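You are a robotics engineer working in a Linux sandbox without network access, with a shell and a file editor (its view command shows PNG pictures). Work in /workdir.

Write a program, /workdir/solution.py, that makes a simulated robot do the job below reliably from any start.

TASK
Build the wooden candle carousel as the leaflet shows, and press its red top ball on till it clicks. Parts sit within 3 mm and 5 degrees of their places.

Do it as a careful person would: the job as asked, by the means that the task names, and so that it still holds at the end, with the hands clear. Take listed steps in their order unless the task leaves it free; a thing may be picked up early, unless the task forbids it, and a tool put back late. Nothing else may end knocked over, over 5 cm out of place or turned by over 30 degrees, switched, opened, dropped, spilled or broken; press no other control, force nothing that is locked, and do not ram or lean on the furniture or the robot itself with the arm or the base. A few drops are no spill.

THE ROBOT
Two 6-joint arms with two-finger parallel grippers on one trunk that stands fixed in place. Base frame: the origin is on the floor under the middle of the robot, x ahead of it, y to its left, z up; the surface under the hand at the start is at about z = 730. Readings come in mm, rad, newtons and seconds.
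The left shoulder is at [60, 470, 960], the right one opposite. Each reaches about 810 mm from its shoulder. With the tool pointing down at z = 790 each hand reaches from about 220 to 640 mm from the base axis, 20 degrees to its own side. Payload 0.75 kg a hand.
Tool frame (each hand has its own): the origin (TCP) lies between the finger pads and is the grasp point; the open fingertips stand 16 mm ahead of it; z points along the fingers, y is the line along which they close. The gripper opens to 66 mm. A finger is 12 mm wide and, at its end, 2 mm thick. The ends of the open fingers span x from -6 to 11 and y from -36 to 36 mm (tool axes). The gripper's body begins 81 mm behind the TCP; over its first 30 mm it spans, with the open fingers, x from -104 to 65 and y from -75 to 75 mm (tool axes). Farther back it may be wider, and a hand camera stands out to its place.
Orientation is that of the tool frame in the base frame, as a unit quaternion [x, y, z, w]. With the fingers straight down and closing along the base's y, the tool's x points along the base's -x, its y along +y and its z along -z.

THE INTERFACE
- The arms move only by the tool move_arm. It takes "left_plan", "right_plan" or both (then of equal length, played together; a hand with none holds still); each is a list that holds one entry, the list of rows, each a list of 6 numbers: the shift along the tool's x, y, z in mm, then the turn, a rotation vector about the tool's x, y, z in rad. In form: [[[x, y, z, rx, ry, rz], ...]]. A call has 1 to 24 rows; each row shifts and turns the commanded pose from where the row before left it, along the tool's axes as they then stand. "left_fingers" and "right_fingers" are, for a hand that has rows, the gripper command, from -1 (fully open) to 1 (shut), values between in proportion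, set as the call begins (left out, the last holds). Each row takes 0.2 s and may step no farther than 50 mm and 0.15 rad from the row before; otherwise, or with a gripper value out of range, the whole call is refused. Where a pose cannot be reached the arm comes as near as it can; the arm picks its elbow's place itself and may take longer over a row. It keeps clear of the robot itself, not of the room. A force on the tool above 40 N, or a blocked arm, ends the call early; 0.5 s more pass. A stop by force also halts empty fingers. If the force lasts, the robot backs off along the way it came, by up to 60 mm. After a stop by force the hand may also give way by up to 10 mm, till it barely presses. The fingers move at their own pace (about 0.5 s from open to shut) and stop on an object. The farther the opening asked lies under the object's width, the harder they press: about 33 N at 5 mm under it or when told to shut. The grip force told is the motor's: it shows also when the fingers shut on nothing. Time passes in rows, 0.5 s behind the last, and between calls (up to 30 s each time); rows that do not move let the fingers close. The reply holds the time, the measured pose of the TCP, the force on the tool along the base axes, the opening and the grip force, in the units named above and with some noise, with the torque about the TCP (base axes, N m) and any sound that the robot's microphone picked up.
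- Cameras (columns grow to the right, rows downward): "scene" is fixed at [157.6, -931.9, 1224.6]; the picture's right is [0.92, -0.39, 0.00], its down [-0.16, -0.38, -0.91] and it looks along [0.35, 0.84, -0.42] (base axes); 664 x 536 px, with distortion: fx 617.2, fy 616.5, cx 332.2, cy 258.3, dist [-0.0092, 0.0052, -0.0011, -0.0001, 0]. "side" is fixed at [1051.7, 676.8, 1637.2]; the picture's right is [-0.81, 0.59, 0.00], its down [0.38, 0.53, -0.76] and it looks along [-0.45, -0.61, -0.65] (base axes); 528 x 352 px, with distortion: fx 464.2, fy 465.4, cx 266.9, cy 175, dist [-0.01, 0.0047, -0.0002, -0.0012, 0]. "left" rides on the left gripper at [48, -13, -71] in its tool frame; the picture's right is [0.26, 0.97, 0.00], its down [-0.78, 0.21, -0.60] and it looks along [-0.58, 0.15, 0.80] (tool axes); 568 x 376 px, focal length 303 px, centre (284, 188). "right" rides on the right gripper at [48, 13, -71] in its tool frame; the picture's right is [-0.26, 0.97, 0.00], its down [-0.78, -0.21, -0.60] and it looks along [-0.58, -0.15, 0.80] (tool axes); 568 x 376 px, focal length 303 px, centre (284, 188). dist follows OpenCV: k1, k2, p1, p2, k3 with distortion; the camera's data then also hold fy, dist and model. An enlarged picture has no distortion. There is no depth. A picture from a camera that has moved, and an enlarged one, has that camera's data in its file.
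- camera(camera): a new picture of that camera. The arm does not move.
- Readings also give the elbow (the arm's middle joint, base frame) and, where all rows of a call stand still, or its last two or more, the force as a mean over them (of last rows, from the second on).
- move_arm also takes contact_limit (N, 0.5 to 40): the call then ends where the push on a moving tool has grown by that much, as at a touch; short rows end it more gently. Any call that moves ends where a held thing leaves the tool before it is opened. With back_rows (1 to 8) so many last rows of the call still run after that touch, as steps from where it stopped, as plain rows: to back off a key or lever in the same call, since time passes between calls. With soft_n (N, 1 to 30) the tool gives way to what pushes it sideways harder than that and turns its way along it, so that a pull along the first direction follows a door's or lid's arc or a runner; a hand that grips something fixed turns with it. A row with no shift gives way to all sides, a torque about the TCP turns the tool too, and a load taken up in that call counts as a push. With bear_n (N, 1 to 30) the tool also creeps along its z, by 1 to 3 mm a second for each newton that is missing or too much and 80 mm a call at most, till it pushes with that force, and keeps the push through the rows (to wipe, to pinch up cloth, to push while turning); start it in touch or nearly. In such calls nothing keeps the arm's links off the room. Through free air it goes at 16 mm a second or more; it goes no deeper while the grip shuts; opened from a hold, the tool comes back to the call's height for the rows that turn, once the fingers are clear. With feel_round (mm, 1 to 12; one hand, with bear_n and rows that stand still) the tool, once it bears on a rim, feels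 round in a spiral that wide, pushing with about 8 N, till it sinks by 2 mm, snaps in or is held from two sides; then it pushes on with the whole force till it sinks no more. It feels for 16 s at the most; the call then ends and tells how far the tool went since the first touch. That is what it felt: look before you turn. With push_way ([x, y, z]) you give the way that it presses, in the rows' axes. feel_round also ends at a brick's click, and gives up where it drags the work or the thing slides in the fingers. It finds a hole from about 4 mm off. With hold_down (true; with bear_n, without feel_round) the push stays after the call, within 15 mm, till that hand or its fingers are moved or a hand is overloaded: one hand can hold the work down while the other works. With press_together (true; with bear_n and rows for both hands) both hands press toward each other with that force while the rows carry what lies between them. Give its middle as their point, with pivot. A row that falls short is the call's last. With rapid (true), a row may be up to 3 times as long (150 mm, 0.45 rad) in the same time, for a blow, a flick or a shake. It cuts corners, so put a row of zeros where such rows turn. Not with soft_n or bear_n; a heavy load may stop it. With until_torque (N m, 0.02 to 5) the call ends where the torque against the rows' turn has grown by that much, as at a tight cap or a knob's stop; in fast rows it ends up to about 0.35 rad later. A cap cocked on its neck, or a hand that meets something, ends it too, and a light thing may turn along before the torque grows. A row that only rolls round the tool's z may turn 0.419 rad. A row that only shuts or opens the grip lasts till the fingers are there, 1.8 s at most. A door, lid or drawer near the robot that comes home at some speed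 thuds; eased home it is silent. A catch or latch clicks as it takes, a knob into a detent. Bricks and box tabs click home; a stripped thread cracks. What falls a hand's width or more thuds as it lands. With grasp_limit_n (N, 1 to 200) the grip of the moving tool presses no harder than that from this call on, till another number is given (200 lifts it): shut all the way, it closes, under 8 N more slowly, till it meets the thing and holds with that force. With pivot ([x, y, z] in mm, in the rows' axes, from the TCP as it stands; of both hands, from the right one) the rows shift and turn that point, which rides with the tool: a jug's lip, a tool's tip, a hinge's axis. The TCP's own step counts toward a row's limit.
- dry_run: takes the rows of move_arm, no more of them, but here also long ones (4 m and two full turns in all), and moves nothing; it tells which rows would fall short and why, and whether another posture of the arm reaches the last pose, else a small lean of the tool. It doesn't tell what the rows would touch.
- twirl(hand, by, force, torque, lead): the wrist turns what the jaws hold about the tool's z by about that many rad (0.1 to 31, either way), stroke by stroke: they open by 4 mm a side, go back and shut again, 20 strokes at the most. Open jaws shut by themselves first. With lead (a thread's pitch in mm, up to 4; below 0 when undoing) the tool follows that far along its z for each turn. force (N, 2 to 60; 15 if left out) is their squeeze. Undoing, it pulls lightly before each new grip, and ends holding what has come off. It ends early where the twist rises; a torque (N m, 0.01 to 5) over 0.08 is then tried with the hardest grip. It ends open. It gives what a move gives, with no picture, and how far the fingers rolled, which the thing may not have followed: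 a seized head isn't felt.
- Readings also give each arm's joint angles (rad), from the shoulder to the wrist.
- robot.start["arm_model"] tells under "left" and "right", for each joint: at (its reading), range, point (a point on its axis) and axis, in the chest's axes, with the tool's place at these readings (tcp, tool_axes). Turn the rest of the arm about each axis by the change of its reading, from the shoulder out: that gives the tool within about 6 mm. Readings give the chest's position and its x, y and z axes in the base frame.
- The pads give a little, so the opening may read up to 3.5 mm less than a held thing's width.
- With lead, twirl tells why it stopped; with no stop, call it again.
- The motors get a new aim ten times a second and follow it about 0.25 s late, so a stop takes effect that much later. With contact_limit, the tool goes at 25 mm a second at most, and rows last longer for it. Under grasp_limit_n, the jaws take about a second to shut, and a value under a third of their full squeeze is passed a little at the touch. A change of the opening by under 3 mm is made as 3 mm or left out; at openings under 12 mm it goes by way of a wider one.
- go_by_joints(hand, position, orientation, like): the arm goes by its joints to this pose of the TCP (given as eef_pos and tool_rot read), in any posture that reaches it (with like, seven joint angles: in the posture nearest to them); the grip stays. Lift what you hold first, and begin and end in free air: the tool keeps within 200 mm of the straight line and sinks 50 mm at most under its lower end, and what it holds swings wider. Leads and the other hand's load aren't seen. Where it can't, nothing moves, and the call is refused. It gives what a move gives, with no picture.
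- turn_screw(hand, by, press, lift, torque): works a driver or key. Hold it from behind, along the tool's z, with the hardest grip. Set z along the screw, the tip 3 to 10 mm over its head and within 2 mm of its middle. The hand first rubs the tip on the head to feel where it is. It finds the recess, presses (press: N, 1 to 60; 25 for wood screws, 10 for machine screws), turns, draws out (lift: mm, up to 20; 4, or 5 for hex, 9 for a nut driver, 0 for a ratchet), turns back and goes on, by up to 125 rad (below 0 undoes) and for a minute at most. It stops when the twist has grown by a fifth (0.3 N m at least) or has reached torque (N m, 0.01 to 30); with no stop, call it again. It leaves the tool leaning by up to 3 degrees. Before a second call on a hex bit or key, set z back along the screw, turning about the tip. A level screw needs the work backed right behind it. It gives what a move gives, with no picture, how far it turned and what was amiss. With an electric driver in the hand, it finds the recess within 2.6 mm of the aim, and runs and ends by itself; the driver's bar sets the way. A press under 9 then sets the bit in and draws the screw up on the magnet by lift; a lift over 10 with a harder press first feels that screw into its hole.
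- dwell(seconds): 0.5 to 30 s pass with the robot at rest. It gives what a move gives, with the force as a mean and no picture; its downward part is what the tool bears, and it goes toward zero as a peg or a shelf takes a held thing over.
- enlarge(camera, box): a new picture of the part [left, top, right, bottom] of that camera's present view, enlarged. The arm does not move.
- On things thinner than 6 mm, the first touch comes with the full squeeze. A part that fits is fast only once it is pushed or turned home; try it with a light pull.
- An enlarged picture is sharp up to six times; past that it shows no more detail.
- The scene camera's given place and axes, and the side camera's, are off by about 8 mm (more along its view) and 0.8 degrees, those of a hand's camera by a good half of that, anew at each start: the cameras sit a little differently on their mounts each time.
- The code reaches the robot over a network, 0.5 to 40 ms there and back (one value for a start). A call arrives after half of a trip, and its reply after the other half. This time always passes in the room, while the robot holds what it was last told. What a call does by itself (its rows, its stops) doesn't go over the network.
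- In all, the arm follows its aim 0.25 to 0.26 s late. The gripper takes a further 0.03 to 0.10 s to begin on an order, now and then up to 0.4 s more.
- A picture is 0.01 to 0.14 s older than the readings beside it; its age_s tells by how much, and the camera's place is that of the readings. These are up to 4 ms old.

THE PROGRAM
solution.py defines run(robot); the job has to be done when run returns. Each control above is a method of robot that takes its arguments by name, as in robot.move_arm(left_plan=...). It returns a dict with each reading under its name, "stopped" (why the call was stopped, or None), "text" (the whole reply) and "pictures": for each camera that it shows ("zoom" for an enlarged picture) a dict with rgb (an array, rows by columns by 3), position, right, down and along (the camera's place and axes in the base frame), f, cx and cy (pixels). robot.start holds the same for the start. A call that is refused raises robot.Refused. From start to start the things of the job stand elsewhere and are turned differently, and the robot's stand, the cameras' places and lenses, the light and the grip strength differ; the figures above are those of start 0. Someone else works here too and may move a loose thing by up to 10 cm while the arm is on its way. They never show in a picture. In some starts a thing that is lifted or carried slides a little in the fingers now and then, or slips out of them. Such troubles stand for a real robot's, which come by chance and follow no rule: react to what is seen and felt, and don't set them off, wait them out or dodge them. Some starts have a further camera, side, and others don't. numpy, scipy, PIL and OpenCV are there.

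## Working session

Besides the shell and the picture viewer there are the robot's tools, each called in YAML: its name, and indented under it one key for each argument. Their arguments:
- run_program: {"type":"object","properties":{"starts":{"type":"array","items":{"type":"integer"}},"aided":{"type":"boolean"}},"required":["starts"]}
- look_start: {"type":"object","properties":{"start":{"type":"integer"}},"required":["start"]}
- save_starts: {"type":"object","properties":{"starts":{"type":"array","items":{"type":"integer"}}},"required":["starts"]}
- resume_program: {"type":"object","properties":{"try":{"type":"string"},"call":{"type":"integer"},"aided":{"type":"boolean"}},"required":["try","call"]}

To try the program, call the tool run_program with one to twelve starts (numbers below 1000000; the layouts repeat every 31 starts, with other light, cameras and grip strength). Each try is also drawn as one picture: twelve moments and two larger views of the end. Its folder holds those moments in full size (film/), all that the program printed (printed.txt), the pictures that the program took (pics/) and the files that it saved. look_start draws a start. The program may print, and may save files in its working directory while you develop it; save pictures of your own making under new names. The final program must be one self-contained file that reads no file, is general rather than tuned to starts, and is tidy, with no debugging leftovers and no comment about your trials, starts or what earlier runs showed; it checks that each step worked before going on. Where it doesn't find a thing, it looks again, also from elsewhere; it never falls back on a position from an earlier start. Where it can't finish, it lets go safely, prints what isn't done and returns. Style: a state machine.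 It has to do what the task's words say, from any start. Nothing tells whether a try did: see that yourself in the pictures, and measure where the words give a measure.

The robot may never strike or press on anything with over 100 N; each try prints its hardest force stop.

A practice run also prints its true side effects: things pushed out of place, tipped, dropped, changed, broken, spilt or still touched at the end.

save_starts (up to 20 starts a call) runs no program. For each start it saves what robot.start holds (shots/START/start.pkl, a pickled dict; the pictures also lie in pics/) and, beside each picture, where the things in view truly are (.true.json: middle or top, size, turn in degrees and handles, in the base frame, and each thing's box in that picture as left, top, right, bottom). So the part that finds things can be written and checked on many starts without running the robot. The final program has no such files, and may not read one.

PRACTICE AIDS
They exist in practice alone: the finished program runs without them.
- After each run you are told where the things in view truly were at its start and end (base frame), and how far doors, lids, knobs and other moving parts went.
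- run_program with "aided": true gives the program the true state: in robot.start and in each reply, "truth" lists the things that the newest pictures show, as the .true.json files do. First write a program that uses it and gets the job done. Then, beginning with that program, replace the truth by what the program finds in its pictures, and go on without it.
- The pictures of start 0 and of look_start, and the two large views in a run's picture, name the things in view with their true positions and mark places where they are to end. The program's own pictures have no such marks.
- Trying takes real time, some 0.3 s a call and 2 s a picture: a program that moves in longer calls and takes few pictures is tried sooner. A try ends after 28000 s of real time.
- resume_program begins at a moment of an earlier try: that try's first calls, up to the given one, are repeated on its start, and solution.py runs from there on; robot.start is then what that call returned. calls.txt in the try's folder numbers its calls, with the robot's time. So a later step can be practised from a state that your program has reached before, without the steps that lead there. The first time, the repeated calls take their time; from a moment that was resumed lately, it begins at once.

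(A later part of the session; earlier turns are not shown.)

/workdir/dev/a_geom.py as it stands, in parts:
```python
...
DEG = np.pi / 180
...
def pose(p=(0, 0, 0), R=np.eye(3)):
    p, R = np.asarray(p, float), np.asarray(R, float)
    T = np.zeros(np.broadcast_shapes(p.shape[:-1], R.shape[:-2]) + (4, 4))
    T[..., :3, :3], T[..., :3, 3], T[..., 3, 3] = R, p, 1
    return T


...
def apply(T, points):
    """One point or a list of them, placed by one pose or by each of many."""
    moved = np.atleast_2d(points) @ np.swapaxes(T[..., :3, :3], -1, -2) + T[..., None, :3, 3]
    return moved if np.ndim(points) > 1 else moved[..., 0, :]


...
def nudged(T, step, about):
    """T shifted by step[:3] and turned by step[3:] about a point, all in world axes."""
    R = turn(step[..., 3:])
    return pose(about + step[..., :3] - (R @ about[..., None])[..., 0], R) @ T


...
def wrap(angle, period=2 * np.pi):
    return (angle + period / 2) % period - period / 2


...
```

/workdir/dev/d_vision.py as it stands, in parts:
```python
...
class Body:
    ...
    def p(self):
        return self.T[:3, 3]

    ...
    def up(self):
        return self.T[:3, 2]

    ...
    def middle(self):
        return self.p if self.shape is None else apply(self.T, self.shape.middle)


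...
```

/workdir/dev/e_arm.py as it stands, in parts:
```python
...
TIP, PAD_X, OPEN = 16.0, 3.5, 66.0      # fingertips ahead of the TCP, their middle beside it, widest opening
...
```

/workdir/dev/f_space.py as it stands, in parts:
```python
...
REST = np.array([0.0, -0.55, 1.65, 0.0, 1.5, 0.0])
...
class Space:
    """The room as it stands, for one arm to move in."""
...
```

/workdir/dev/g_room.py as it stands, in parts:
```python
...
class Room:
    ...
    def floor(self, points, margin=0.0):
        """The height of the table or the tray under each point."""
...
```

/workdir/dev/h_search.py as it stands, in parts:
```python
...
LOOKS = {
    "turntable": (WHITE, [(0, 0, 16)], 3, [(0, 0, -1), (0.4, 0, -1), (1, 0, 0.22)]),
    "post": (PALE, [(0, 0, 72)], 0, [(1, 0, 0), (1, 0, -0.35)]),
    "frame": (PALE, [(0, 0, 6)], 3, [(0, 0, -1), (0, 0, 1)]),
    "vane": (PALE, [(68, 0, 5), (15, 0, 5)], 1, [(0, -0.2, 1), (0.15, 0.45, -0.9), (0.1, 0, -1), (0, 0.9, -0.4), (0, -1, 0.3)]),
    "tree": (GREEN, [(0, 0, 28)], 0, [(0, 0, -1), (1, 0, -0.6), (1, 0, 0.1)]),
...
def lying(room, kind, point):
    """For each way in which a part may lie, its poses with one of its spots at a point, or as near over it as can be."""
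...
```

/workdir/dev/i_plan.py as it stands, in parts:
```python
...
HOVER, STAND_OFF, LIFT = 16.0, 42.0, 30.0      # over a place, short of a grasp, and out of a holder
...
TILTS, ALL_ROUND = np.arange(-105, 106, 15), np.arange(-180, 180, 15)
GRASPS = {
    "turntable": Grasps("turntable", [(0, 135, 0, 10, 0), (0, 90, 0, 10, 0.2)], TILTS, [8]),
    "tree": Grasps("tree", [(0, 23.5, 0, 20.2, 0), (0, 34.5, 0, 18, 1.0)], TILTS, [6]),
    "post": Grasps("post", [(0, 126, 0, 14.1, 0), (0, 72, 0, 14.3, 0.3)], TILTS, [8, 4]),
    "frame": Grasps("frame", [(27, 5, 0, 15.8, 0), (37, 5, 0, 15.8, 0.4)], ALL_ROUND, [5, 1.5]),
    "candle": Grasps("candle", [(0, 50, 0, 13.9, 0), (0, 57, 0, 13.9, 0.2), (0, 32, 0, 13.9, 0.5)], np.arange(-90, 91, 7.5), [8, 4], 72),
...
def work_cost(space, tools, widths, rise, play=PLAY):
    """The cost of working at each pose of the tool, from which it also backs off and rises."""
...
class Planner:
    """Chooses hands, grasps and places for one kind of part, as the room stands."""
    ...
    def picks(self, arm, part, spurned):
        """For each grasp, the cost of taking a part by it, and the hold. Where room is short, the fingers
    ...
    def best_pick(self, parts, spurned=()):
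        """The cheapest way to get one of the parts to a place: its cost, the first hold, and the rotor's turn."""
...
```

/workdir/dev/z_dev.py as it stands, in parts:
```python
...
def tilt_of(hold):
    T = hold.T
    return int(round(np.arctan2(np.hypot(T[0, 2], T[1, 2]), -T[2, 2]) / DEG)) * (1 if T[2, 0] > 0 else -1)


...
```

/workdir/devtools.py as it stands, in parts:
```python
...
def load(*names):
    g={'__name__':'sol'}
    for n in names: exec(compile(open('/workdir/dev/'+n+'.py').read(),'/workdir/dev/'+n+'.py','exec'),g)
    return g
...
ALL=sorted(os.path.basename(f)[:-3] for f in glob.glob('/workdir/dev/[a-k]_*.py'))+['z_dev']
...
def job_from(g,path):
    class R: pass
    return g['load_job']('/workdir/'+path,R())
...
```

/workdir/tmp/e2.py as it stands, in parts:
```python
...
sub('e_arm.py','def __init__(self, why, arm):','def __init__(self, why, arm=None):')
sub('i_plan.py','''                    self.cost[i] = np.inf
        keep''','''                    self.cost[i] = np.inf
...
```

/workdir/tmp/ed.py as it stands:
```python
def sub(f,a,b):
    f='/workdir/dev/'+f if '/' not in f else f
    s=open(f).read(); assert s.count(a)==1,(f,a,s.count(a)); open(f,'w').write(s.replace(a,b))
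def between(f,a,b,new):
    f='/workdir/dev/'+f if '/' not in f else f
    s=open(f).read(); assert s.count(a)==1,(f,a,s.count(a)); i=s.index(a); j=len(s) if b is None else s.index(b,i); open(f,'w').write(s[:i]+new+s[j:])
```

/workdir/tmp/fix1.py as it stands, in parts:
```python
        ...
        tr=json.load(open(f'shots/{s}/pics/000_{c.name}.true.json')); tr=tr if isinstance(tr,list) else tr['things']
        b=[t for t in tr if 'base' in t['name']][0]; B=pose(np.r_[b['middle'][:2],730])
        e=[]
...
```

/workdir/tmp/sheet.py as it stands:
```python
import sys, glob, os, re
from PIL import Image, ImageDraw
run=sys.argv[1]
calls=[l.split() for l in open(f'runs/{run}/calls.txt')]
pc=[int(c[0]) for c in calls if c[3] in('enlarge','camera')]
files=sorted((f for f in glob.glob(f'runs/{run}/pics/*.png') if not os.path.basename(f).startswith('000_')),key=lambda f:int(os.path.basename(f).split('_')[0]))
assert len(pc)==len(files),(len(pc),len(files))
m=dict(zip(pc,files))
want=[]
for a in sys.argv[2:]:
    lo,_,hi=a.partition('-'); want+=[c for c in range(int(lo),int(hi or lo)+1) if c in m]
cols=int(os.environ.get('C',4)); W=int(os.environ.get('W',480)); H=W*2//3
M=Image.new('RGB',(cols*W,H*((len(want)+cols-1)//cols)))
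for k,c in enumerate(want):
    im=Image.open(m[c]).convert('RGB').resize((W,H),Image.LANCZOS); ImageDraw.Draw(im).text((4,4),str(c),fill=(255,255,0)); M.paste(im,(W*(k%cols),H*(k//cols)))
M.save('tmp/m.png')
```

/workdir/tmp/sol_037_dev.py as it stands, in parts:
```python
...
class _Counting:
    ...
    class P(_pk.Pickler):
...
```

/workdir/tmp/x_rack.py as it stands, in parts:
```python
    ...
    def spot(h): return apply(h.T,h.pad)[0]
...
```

```bash
cd /workdir && sed -i "s/'middle'/'centre'/g" tmp/fix1.py && time (./py tmp/fix1.py 0 > tmp/f0.txt 2>&1 & ./py tmp/fix1.py 1 > tmp/f1.txt 2>&1; wait); cat tmp/f0.txt tmp/f1.txt | sort -n | sed 's/, / /g'
```

```text
0 scene 0.70 e4.9 [-2 1 3] side 0.53 e2.3 [5 10 -18]
1 scene 0.69 e3.5 [-3 2 3] side 0.63 e2.6 [21 -17 2]
2 scene 0.68 e3.1 [3 13 0] side 0.64 e1.7 [-13 -28 -2]
3 scene 0.63 e4.9 [5 -18 -1] side 0.57 e1.6 [14 4 -13]
4 scene 0.55 e2.0 [-3 7 -2] side 0.68 e1.0 [-3 -6 6]
5 scene 0.67 e2.2 [4 -10 -2] side 0.72 e2.6 [-8 -13 18]
6 scene 0.78 e3.7 [2 -8 2] side 0.70 e1.9 [-1 -23 13]
7 scene 0.72 e4.0 [-5 -2 -4] side 0.51 e0.8 [-19 -10 -26]
8 scene 0.78 e2.3 [-2 0 -1] side 0.43 e0.9 [-5 -8 -9]
9 scene 0.82 e3.3 [7 -3 -3] side 0.71 e2.5 [-14 -10 13]
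10 scene 0.76 e2.8 [2 1 2] side 0.78 e1.7 [1 19 -15]
11 scene 0.32 e4.2 [5 -35 -4] side 0.69 e2.4 [17 -15 -10]
12 scene 0.78 e4.4 [3 8 1] side 0.66 e1.5 [-1 13 -18]
13 scene 0.65 e2.3 [-6 -23 -2] side 0.66 e2.0 [-4 14 -26]
14 scene 0.76 e4.0 [3 -3 -1] side 0.62 e1.6 [0 -16 2]
15 scene 0.68 e4.5 [-7 -5 -1] side 0.76 e1.9 [15 19 -15]
16 scene 0.67 e2.7 [-3 -10 -1] side 0.68 e1.4 [2 -4 -8]
17 scene 0.79 e3.0 [-6 7 1] side 0.72 e1.5 [-6 6 3]
18 scene 0.83 e3.1 [-7 -13 1] side 0.62 e1.1 [16 6 -11]
19 scene 0.71 e3.1 [1 -8 1] side 0.59 e2.1 [-20 7 -32]
93 scene 0.66 e3.6 [-7 3 0] side 0.63 e2.0 [11 -5 -1]
310 scene 0.63 e3.8 [0 -8 0] side 0.67 e2.0 [8 -14 8]
341 scene 0.74 e5.6 [0 0 -1] side 0.52 e0.9 [8 9 -50]
372 scene 0.65 e3.2 [-2 12 -1] side 0.72 e2.4 [-3 1 -9]
403 scene 0.69 e2.8 [7 15 2] side 0.64 e2.1 [2 -7 3]
1000 scene 0.53 e3.4 [0 10 -3] side 0.79 e2.2 [-3 8 -14]
1001 scene 0.66 e3.8 [0 -15 2] side 0.65 e1.0 [-15 1 3]
1002 scene 0.81 e3.0 [4 -4 -1] side 0.68 e1.0 [19 -4 -5]
1003 scene 0.66 e2.9 [3 0 1] side 0.70 e1.9 [-19 -14 13]
1004 scene 0.62 e2.2 [-7 -6 3] side 0.64 e1.5 [-3 11 -10]
1005 scene 0.83 e3.8 [-4 2 3] side 0.68 e2.4 [-9 -3 6]
1006 scene 0.78 e3.1 [4 -11 -2] side 0.69 e1.4 [-26 -5 -10]
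1007 scene 0.60 e2.1 [-10 10 -3] side 0.59 e2.2 [11 -6 7]
1008 scene 0.70 e2.1 [0 -1 -1] side 0.64 e1.6 [-5 5 -7]
1009 scene 0.73 e2.6 [2 -24 -2] side 0.79 e2.2 [-11 3 -7]
1010 scene 0.64 e3.6 [0 3 -2] side 0.66 e2.2 [14 10 -18]
1011 scene 0.77 e4.9 [1 14 3] side 0.69 e1.6 [-1 0 -11]
1012 scene 0.62 e2.8 [1 -13 -1] side 0.66 e1.0 [24 16 -21]
1013 scene 0.73 e3.2 [5 12 4] side 0.62 e0.7 [-17 -3 -9]
1014 scene 0.75 e2.8 [0 13 3] side 0.69 e2.2 [-9 3 -16]
1015 scene 0.80 e3.8 [8 0 3] side 0.68 e2.6 [0 -2 -8]
1016 scene 0.60 e4.9 [-5 -6 2] side 0.67 e2.2 [-6 10 -4]
1017 scene 0.79 e3.6 [5 -15 -2] side 0.65 e0.6 [-4 10 -17]
1018 scene 0.70 e5.0 [1 -5 1] side 0.68 e1.8 [6 5 3]
1019 scene 0.67 e2.4 [-1 9 0] side 0.74 e1.4 [-15 12 -16]
1020 scene 0.71 e3.0 [-4 -6 4] side 0.69 e1.8 [3 2 -11]
1021 scene 0.67 e4.6 [-2 4 1] side 0.71 e2.2 [-9 7 -22]
1022 scene 0.79 e3.7 [5 2 -1] side 0.76 e2.3 [-11 -5 2]
1023 scene 0.62 e3.0 [4 1 -4] side 0.72 e1.9 [-2 -9 -4]
1024 scene 0.76 e3.5 [-1 13 5] side 0.75 e1.9 [15 9 -15]
1025 scene 0.68 e2.6 [4 10 1] side 0.65 e2.4 [-15 1 -1]
1026 scene 0.80 e3.0 [1 -4 0] side 0.66 e0.9 [13 0 6]
1027 scene 0.76 e3.3 [5 -12 -4] side 0.65 e1.4 [20 -10 -2]
1028 scene 0.81 e3.7 [-1 4 -4] side 0.72 e2.1 [0 1 -12]
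1029 scene 0.67 e5.4 [-2 3 -1] side 0.64 e1.2 [6 6 4]
1030 scene 0.58 e4.4 [0 -4 0] side 0.65 e2.2 [-19 -4 14]
1031 scene 0.67 e3.1 [4 3 2] side 0.81 e1.5 [7 5 -17]
1032 scene 0.69 e3.4 [0 7 0] side 0.62 e1.1 [6 -1 -16]
1033 scene 0.80 e3.1 [3 2 -1] side 0.60 e1.9 [-1 8 -11]
1034 scene 0.72 e3.2 [0 -9 0] side 0.75 e2.0 [-22 10 -13]
1035 scene 0.80 e3.6 [-2 -1 0] side 0.78 e2.4 [-6 6 9]
1036 scene 0.72 e4.1 [9 -3 -1] side 0.71 e2.0 [4 11 -13]
1037 scene 0.73 e3.3 [-2 -12 -2] side 0.51 e3.0 [-5 2 -1]
1038 scene 0.69 e2.9 [4 -3 1] side 0.62 e1.7 [-4 9 -26]
1039 scene 0.64 e2.4 [7 9 -9] side 0.64 e3.0 [3 -5 -1]
real	1m35.658s
user	3m1.840s
sys	0m4.640s
```

```bash
cd /workdir && W=380 C=5 ./py tmp/sheet.py 051_start93 317-322 330-331 336-339 404-407 417-419 425-429 435-439 549-551 665-668 && cat tmp/p5.py
```

```text
from devtools import *
g=load(*ALL);globals().update({k:v for k,v in g.items() if k[0]!='_' and k not in('load','sheet','draw')})
rng=np.random.default_rng(int(sys.argv[2]));done=set()
for f in sorted(glob.glob(f'runs/{sys.argv[1]}/ck*_fetch.pkl'))[::-1]:
    job=job_from(g,f);room=job.room;part=job.plan.part;kind=part.name
    if kind in done or len(sys.argv)>3 and kind not in sys.argv[3]: continue
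    done.add(kind)
    for a in room.arms: a.q=REST.copy()
    out=[];t=time.time()
    for w,down in enumerate(LOOKS[kind][3]):
        res=[]
        while len(res)<4:
            spot=room.base.p+[rng.uniform(-200,120),rng.uniform(-330,330),0]
            way=lying(room,kind,spot)[w];part.T=way[rng.integers(len(way))]
            pts=apply(part.T,part.shape.skin);sp=Space(room,room.arms[0],[part],False)
            if sp.cloud.query(pts)[0].min()<3 or np.ptp(room.floor(pts))>0 or np.linalg.norm((spot-room.base.p)[:2])<95: continue
            cost,hold,angle=Planner(room,kind,True).best_pick([part])
            res.append('%.0f'%cost+('' if cost<25 else str((spot-room.base.p)[:2].round().astype(int))))
        out.append(f'{down}:'+','.join(res))
    print(kind,'%.0fs'%(time.time()-t),' | '.join(out),flush=True)
```

View /workdir/tmp/m.png

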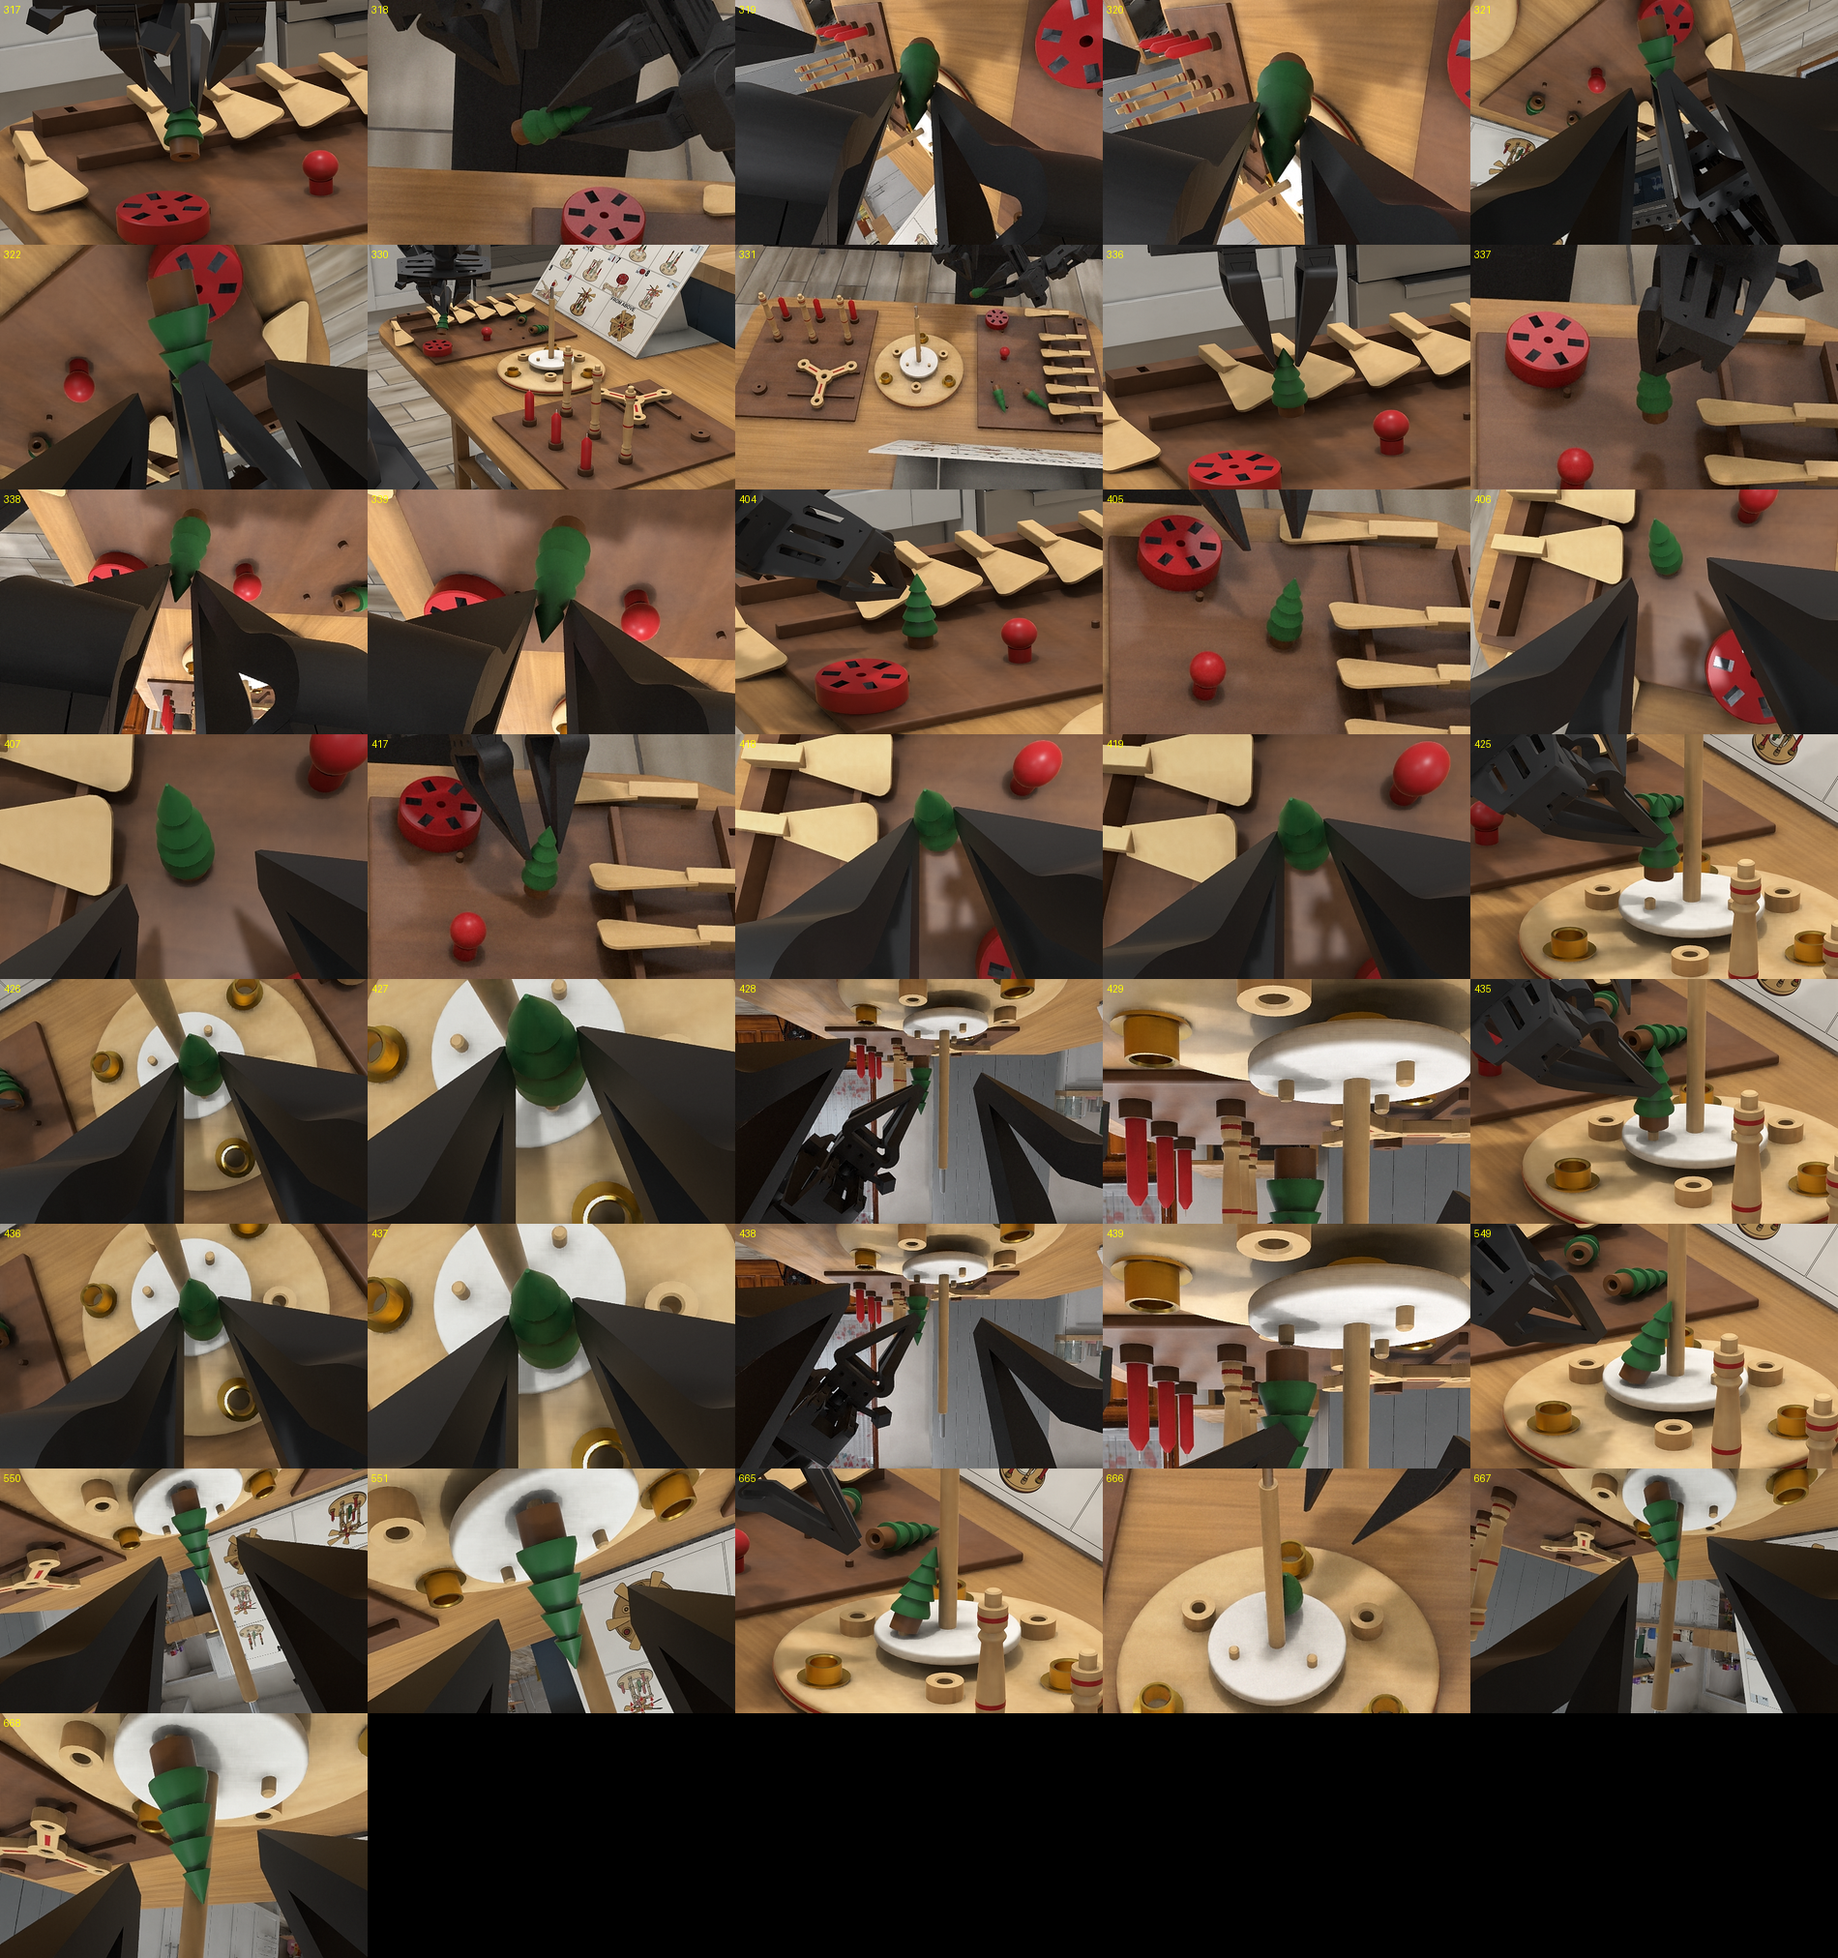

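```bash
cd /workdir && cat > tmp/p7.py <<'E'
import sys; sys.path.insert(0,'/workdir')
from devtools import *
g=load(*ALL);globals().update({k:v for k,v in g.items() if k[0]!='_' and k not in('load','sheet','draw')})
f=sorted(glob.glob('runs/047_start62/ck*_choose.pkl'))[1]
job=job_from(g,f);room=job.room
for a in room.arms: a.q=REST.copy()
trees=[p for p in room.parts if p.name=='tree']
print(f,room.base.p,[t.p.round() for t in trees])
off=room.base.p-[535,-150,730]
for t,(x,y,hd) in zip(trees,[(604,91,55),(608,20,20),(569,-40,20)]):
    way=lying(room,'tree',np.array([x,y,730.])+off)[2]
    t.T=way[np.argmin(abs(wrap(np.arctan2(way[:,1,2],way[:,0,2])-hd*DEG)))]
for t in trees:
    t0=time.time();P=Planner(room,'tree',True)
    print([[ (round(float(c),1),tilt_of(h)) for c,h in P.picks(a,t,[])] for a in room.arms])
    cost,hold,angle=P.best_pick([t]);print(t.middle.round(),cost,hold and (hold.arm.hand,tilt_of(hold)),time.time()-t0)
E
./py tmp/p7.py; W=600 C=3 ./py tmp/sheet.py 051_start93 684-689 694 700 705
```

```text
runs/047_start62/ck0154_choose.pkl [ 533.18 -165.07  730.  ] [array([560., -13., 738.]), array([560.,  42., 738.]), array([666., 224., 730.])]
[[], []]
[603.  77. 747.] inf None 4.415933609008789
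[[], []]
[607.   5. 747.] inf None 4.184689998626709
[[], []]
[568. -55. 739.] inf None 4.303015232086182
```

View /workdir/tmp/m.png

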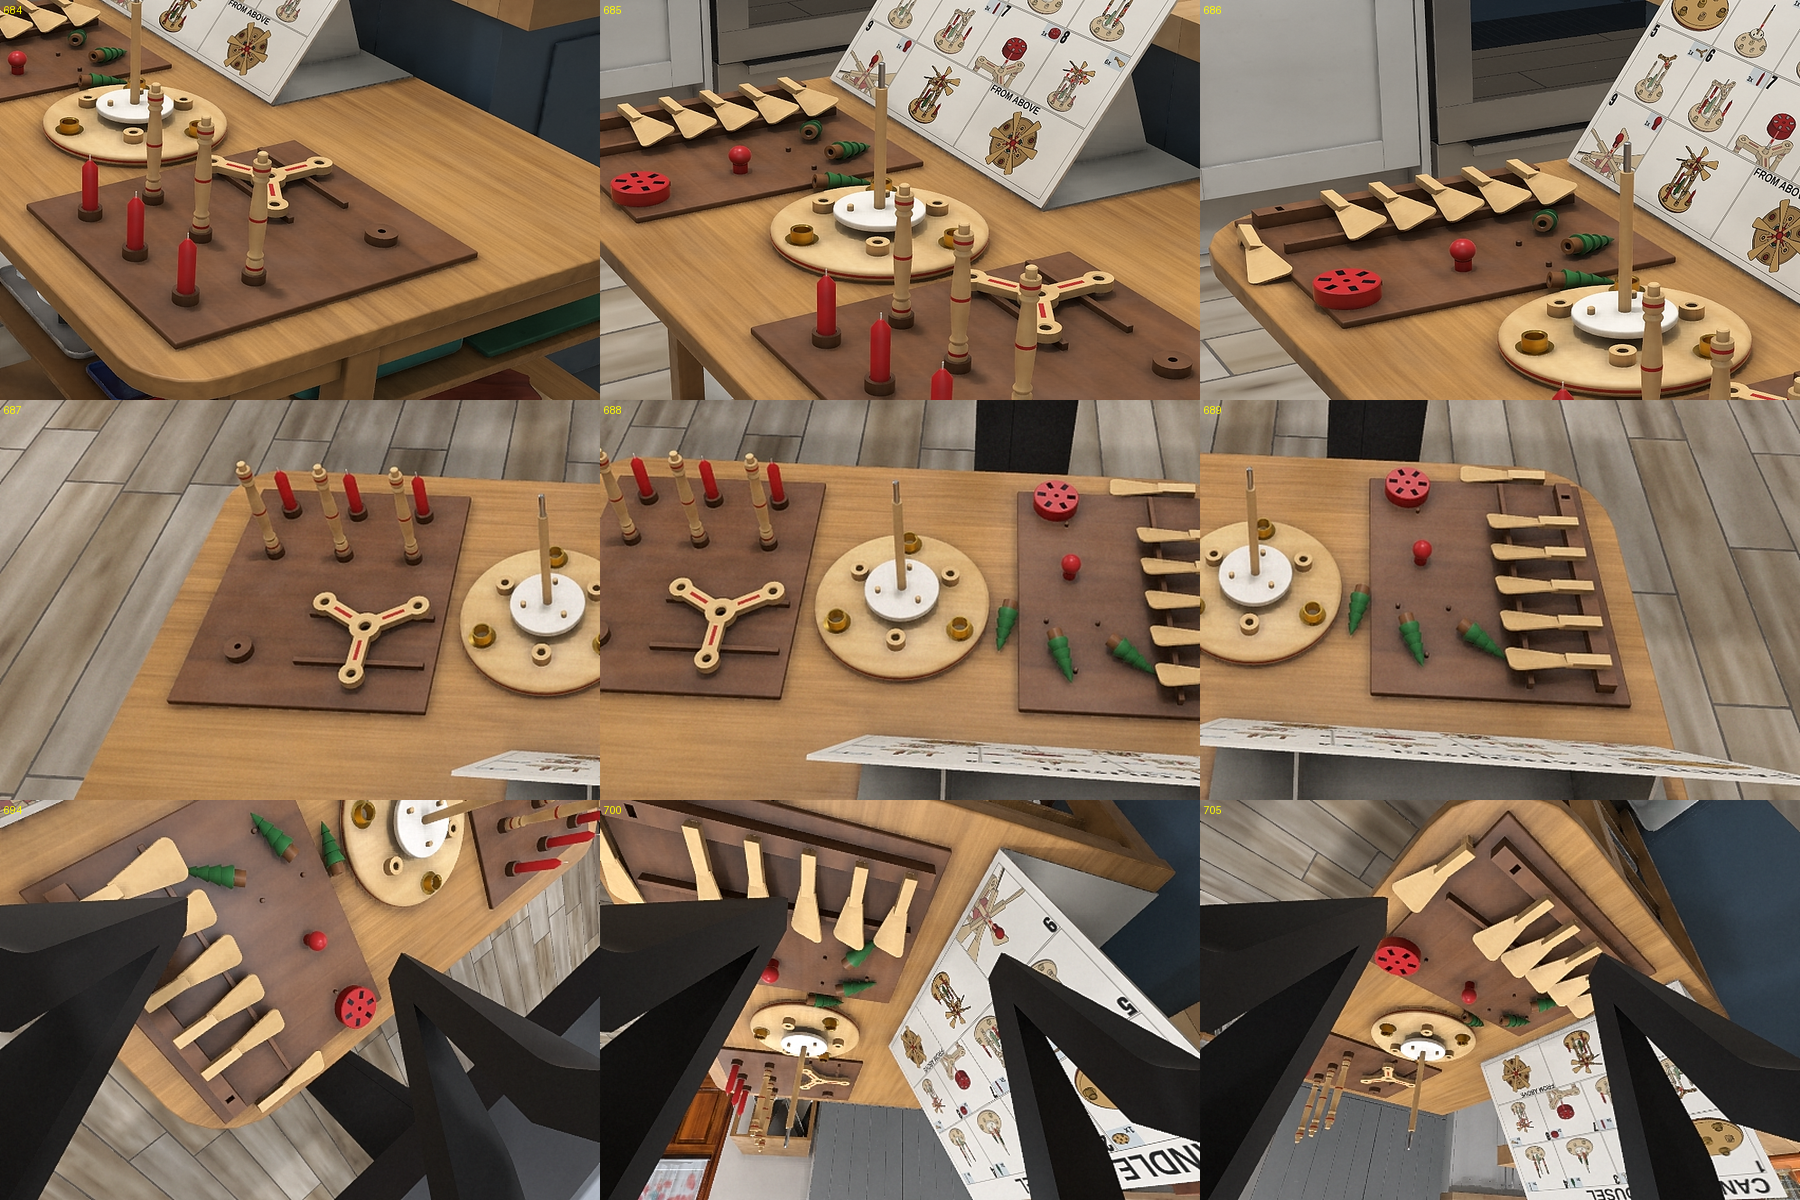

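```bash
cd /workdir && cat > tmp/p8.py <<'E'
# p8.py RUN kinds n : share of random lying poses that can be picked / carried on
import sys; sys.path.insert(0,'/workdir')
from devtools import *
g=load(*ALL);globals().update({k:v for k,v in g.items() if k[0]!='_' and k not in('load','sheet','draw')})
done=set();N=int(sys.argv[3]);full=len(sys.argv)>4
for f in sorted(glob.glob(f'runs/{sys.argv[1]}/ck*_fetch.pkl')):
    job=job_from(g,f);room=job.room;part=job.plan.part;kind=part.name
    if kind in done or kind not in sys.argv[2]: continue
    done.add(kind);rng=np.random.default_rng(1)
    for a in room.arms: a.q=REST.copy()
    t=time.time();res=[];P=Planner(room,kind,True);home=part.p.copy();bad=[]
    while len(res)<N:
        s=rng.uniform();spot=room.base.p*s+home*(1-s)+[rng.normal(0,50),rng.normal(0,50),0];spot[2]=730
        ways=[w for w,d in zip(lying(room,kind,spot),LOOKS[kind][3]) if d!=(0,0,-1) and (kind,d) not in(('tree',(1,0,-.6)),('post',(1,0,-.35)))]
        way=ways[rng.integers(len(ways))];part.T=way[rng.integers(len(way))]
        pts=apply(part.T,part.shape.skin);sp=Space(room,room.arms[0],[part],False)
        if sp.cloud.query(pts)[0].min()<2 or np.ptp(room.floor(pts))>0 or spot[0]<room.base.p[0]-190: continue
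        if full: c=P.best_pick([part])[0]
        else: c=min([c for a in room.arms for c,h in P.picks(a,part,[])],default=np.inf)
        res.append(c)
        if c==np.inf: bad.append('%d,%d/%d'%(*(spot-room.base.p)[:2],np.arctan2(part.up[1],part.up[0])/DEG))
    res=np.array(res)
    print(sys.argv[1],room.base.p.round(),kind,'%.0fs'%(time.time()-t),'pick %.2f'%np.isfinite(res).mean(),'<25 %.2f'%(res<25).mean(),*bad[:int(os.environ.get('B',0))],flush=True)
E
K=tree,post,candle,ball,hub,vane,frame,turntable; (./py tmp/p8.py 047_start62 $K 30 > tmp/f0.txt 2>&1 & ./py tmp/p8.py 049_start22 $K 30 > tmp/f1.txt 2>&1; wait); cat tmp/f0.txt tmp/f1.txt
```

```text
047_start62 [ 533. -165.  730.] turntable 18s pick 0.93 <25 0.93
047_start62 [ 533. -165.  730.] tree 7s pick 0.17 <25 0.17
047_start62 [ 533. -165.  730.] post 10s pick 0.63 <25 0.63
047_start62 [ 533. -165.  730.] frame 28s pick 0.87 <25 0.87
047_start62 [ 533. -165.  730.] candle 41s pick 0.93 <25 0.93
047_start62 [ 534. -165.  730.] hub 14s pick 1.00 <25 1.00
047_start62 [ 534. -165.  730.] vane 29s pick 1.00 <25 1.00
047_start62 [ 533. -165.  730.] ball 8s pick 0.93 <25 0.93
049_start22 [ 484. -212.  730.] turntable 21s pick 0.87 <25 0.87
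049_start22 [ 484. -211.  730.] tree 11s pick 0.57 <25 0.57
049_start22 [ 484. -211.  730.] post 12s pick 0.67 <25 0.67
049_start22 [ 484. -211.  730.] frame 22s pick 0.97 <25 0.97
049_start22 [ 484. -211.  730.] candle 57s pick 0.93 <25 0.93
049_start22 [ 485. -211.  730.] hub 19s pick 1.00 <25 1.00
049_start22 [ 485. -211.  730.] vane 41s pick 1.00 <25 1.00
049_start22 [ 485. -211.  730.] ball 10s pick 0.97 <25 0.97
```

```bash
cd /workdir && cp -r dev tmp/dev_052a && ./py - <<'E'
import sys; sys.path.insert(0,'tmp')
from ed import sub, between
sub('i_plan.py','(0, 34.5, 0, 18, 1.0)], TILTS, [6]),','(0, 34.5, 0, 18, 1.0)], ALL_ROUND, [6]),')
sub('i_plan.py','(0, 72, 0, 14.3, 0.3)], TILTS, [8, 4]),','(0, 72, 0, 14.3, 0.3)], ALL_ROUND, [8, 4]),')
E
./py - <<'E'
from devtools import *
g=load(*ALL);globals().update({k:v for k,v in g.items() if k[0]!='_' and k not in('load','sheet','draw')})
for k in('tree','post','candle'):
    G=GRASPS[k]
    class H: pass
    d={}
    for T,w,p in zip(G.T,G.width,G.pad):
        h=H();h.T=T;d.setdefault((round(float(apply(T,p)[2])),float(w),float(TIP-p[2])),[]).append(tilt_of(h))
    print(k,len(G.T));[print('  ',a,b) for a,b in d.items()]
E
K=tree,post; (./py tmp/p8.py 047_start62 $K 40 > tmp/f0.txt 2>&1 & ./py tmp/p8.py 049_start22 $K 40 > tmp/f1.txt 2>&1; wait); cat tmp/f0.txt tmp/f1.txt; grep -h "left the\|slip\|lost\|leaves" runs/0[34]*/log.txt | cut -c1-170 | head -20;  grep -l "thud" runs/0[34]*/log.txt
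```

```text
tree 43
   (24, 20.2, 6.0) [-180, -165, -135, -120, -105, -90, -75, -60, -45, -30, -15, 0, 15, 30, 45, 60, 75, 90, 105, 120, 150, 165]
   (34, 18.0, 6.0) [-180, -165, -135, -120, -105, -90, -75, -60, -45, -30, -15, 0, 15, 30, 45, 60, 75, 90, 105, 135, 150]
post 87
   (126, 14.1, 8.0) [-135, -120, -105, -90, -75, -60, -45, -30, -15, 0, 15, 30, 45, 60, 75, 90, 105, 120, 135]
   (126, 14.1, 4.0) [-135, -120, -105, -90, -75, -60, -45, -30, -15, 0, 15, 30, 45, 60, 75, 90, 105, 120, 135, 150]
   (72, 14.3, 8.0) [-180, -165, -150, -135, -120, -105, -90, -75, -60, -45, -30, -15, 0, 15, 30, 45, 60, 75, 90, 105, 120, 135, 150, 165]
   (72, 14.3, 4.0) [-180, -165, -150, -135, -120, -105, -90, -75, -60, -45, -30, -15, 0, 15, 30, 45, 60, 75, 90, 105, 120, 135, 150, 165]
candle 150
   (50, 13.9, 8.0) [-90, -82, -75, -68, -60, -52, -45, -38, -30, -23, -15, -7, 0, 7, 15, 22, 30, 38, 45, 52, 60, 67, 75, 82, 90]
   (50, 13.9, 4.0) [-90, -82, -75, -68, -60, -52, -45, -38, -30, -23, -15, -7, 0, 7, 15, 22, 30, 38, 45, 52, 60, 67, 75, 82, 90]
   (57, 13.9, 8.0) [-90, -82, -75, -68, -60, -52, -45, -38, -30, -23, -15, -7, 0, 7, 15, 22, 30, 38, 45, 52, 60, 67, 75, 82, 90]
   (57, 13.9, 4.0) [-90, -82, -75, -68, -60, -52, -45, -38, -30, -23, -15, -7, 0, 7, 15, 22, 30, 38, 45, 52, 60, 67, 75, 82, 90]
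   (32, 13.9, 8.0) [-90, -82, -75, -68, -60, -52, -45, -38, -30, -23, -15, -7, 0, 7, 15, 22, 30, 38, 45, 52, 60, 67, 75, 82, 90]
   (32, 13.9, 4.0) [-90, -82, -75, -68, -60, -52, -45, -38, -30, -23, -15, -7, 0, 7, 15, 22, 30, 38, 45, 52, 60, 67, 75, 82, 90]
047_start62 [ 533. -165.  730.] tree 11s pick 0.25 <25 0.25
047_start62 [ 533. -165.  730.] post 17s pick 0.65 <25 0.65
049_start22 [ 484. -211.  730.] tree 16s pick 0.65 <25 0.65
049_start22 [ 484. -211.  730.] post 21s pick 0.70 <25 0.70
[1045 1278s 2636r] said right ['stopped in row 7 (right hand): the held thing left the tool; the commanded pose is now the measured one']
[1045 1278s 2636r] SETBACK the right arm stopped: stopped in row 7 (right hand): the held thing left the tool; the commanded pose is now the measured one
[1117 1253s 2526r] said left ['heard: thud, thud', 'stopped in row 11 (left hand): the held thing left the tool; the commanded pose is now the measured one']
[1117 1253s 2526r] SETBACK the left arm stopped: stopped in row 11 (left hand): the held thing left the tool; the commanded pose is now the measured one
[1201 1414s 2771r] said left ['stopped in row 6 (left hand): the held thing left the tool; the commanded pose is now the measured one']
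[1201 1414s 2771r] SETBACK the left arm stopped: stopped in row 6 (left hand): the held thing left the tool; the commanded pose is now the measured one
[966 1379s 1790r] said right ['stopped in row 6 (right hand): the held thing left the tool; the commanded pose is now the measured one']
[966 1379s 1790r] SETBACK the right arm stopped: stopped in row 6 (right hand): the held thing left the tool; the commanded pose is now the measured one
[1025 1465s 1886r] said right ['stopped in row 1 (right hand): the held thing left the tool; the commanded pose is now the measured one']
[1025 1465s 1886r] SETBACK the right arm stopped: stopped in row 1 (right hand): the held thing left the tool; the commanded pose is now the measured one
[1326 1611s 1879r] said left ['heard: thud', 'stopped in row 7 (left hand): the held thing left the tool; the commanded pose is now the measured one']
[1326 1611s 1879r] SETBACK the left arm stopped: stopped in row 7 (left hand): the held thing left the tool; the commanded pose is now the measured one
[394 526s 786r] said right ['stopped in row 4 (right hand): the held thing left the tool; the commanded pose is now the measured one']
[394 526s 786r] SETBACK the right arm stopped: stopped in row 4 (right hand): the held thing left the tool; the commanded pose is now the measured one
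[684 712s 1027r] said right ['stopped in row 5 (right hand): the held thing left the tool; the commanded pose is now the measured one']
[684 712s 1027r] SETBACK the right arm stopped: stopped in row 5 (right hand): the held thing left the tool; the commanded pose is now the measured one
[1923 2152s 3428r] said right ['stopped in row 3 (right hand): the held thing left the tool; the commanded pose is now the measured one']
[1923 2152s 3428r] SETBACK the right arm stopped: stopped in row 3 (right hand): the held thing left the tool; the commanded pose is now the measured one
runs/032_start5/log.txt
runs/039_start4/log.txt
runs/041_start10/log.txt
runs/042_start6/log.txt
runs/045_start35/log.txt
```

```bash
cd /workdir && cat > tmp/p9.py <<'E'
# which makeshifts cover lying poses
import sys; sys.path.insert(0,'/workdir')
from devtools import *
g=load(*ALL);globals().update({k:v for k,v in g.items() if k[0]!='_' and k not in('load','sheet','draw')})
done=set();N=int(sys.argv[3])
V=[(play,back,tw) for play in (12,7) for back in (0,3) for tw in (0,10,20,30,40)]
for f in sorted(glob.glob(f'runs/{sys.argv[1]}/ck*_fetch.pkl')):
    job=job_from(g,f);room=job.room;part=job.plan.part;kind=part.name
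    if kind in done or kind not in sys.argv[2]: continue
    done.add(kind);rng=np.random.default_rng(1)
    for a in room.arms: a.q=REST.copy()
    res=[];home=part.p.copy();G=GRASPS[kind]
    while len(res)<N:
        s=rng.uniform();spot=room.base.p*s+home*(1-s)+[rng.normal(0,50),rng.normal(0,50),0];spot[2]=730
        ways=[w for w,d in zip(lying(room,kind,spot),LOOKS[kind][3]) if d!=(0,0,-1) and (kind,d) not in(('tree',(1,0,-.6)),('post',(1,0,-.35)))]
        way=ways[rng.integers(len(ways))];part.T=way[rng.integers(len(way))]
        pts=apply(part.T,part.shape.skin);sp=Space(room,room.arms[0],[part],False)
        if sp.cloud.query(pts)[0].min()<2 or np.ptp(room.floor(pts))>0 or spot[0]<room.base.p[0]-190: continue
        tools=part.T@G.turns@G.T[:,None]; pads=(tools@pose(G.pad)[:,None])[...,:3,3]
        sps=[Space(room,a,[part],False) for a in room.arms]
        r=[]
        for play,back,tw in V:
            ok=(TIP-G.pad[:,2]-back)>=2.5
            r.append(any(np.isfinite(work_cost(sp,nudged(tools[ok]@pose(-back*Z),np.r_[0,0,0,sd*tw*DEG*Z],pads[ok]),G.width[ok,None],LIFT,play)).any() for sp in sps for sd in ((1,-1) if tw else (1,))))
        res.append(r)
    res=np.array(res).reshape(N,2,2,5)
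    print(sys.argv[1],kind)
    for i,play in enumerate((12,7)):
        for j,back in enumerate((0,3)): print('  play',play,'back',back,[round(float(res[:,:i+1,:j+1,:k+1].any((1,2,3)).mean()),2) for k in range(5)],flush=True)
E
K=tree,post; time (./py tmp/p9.py 047_start62 $K 30 > tmp/f0.txt 2>&1 & ./py tmp/p9.py 049_start22 $K 30 > tmp/f1.txt 2>&1; wait); cat tmp/f0.txt tmp/f1.txt
```

```text
047_start62 tree
  play 12 back 0 [0.17, 0.23, 0.47, 0.57, 0.73]
  play 12 back 3 [0.33, 0.57, 0.73, 0.8, 0.8]
  play 7 back 0 [0.2, 0.4, 0.57, 0.67, 0.77]
  play 7 back 3 [0.57, 0.73, 0.73, 0.8, 0.8]
047_start62 post
  play 12 back 0 [0.6, 0.83, 0.9, 0.93, 1.0]
  play 12 back 3 [0.6, 0.83, 0.9, 0.93, 1.0]
  play 7 back 0 [0.7, 0.87, 0.97, 0.97, 1.0]
  play 7 back 3 [0.7, 0.87, 0.97, 0.97, 1.0]
049_start22 tree
  play 12 back 0 [0.57, 0.57, 0.63, 0.7, 0.87]
  play 12 back 3 [0.77, 0.77, 0.77, 0.9, 0.9]
  play 7 back 0 [0.57, 0.67, 0.67, 0.73, 0.9]
  play 7 back 3 [0.8, 0.87, 0.87, 0.93, 0.93]
049_start22 post
  play 12 back 0 [0.63, 0.83, 0.93, 0.93, 0.97]
  play 12 back 3 [0.63, 0.83, 0.93, 0.93, 0.97]
  play 7 back 0 [0.7, 0.83, 0.93, 0.93, 0.97]
  play 7 back 3 [0.7, 0.83, 0.93, 0.93, 0.97]
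real	2m20.902s
user	4m14.824s
sys	0m0.368s
```

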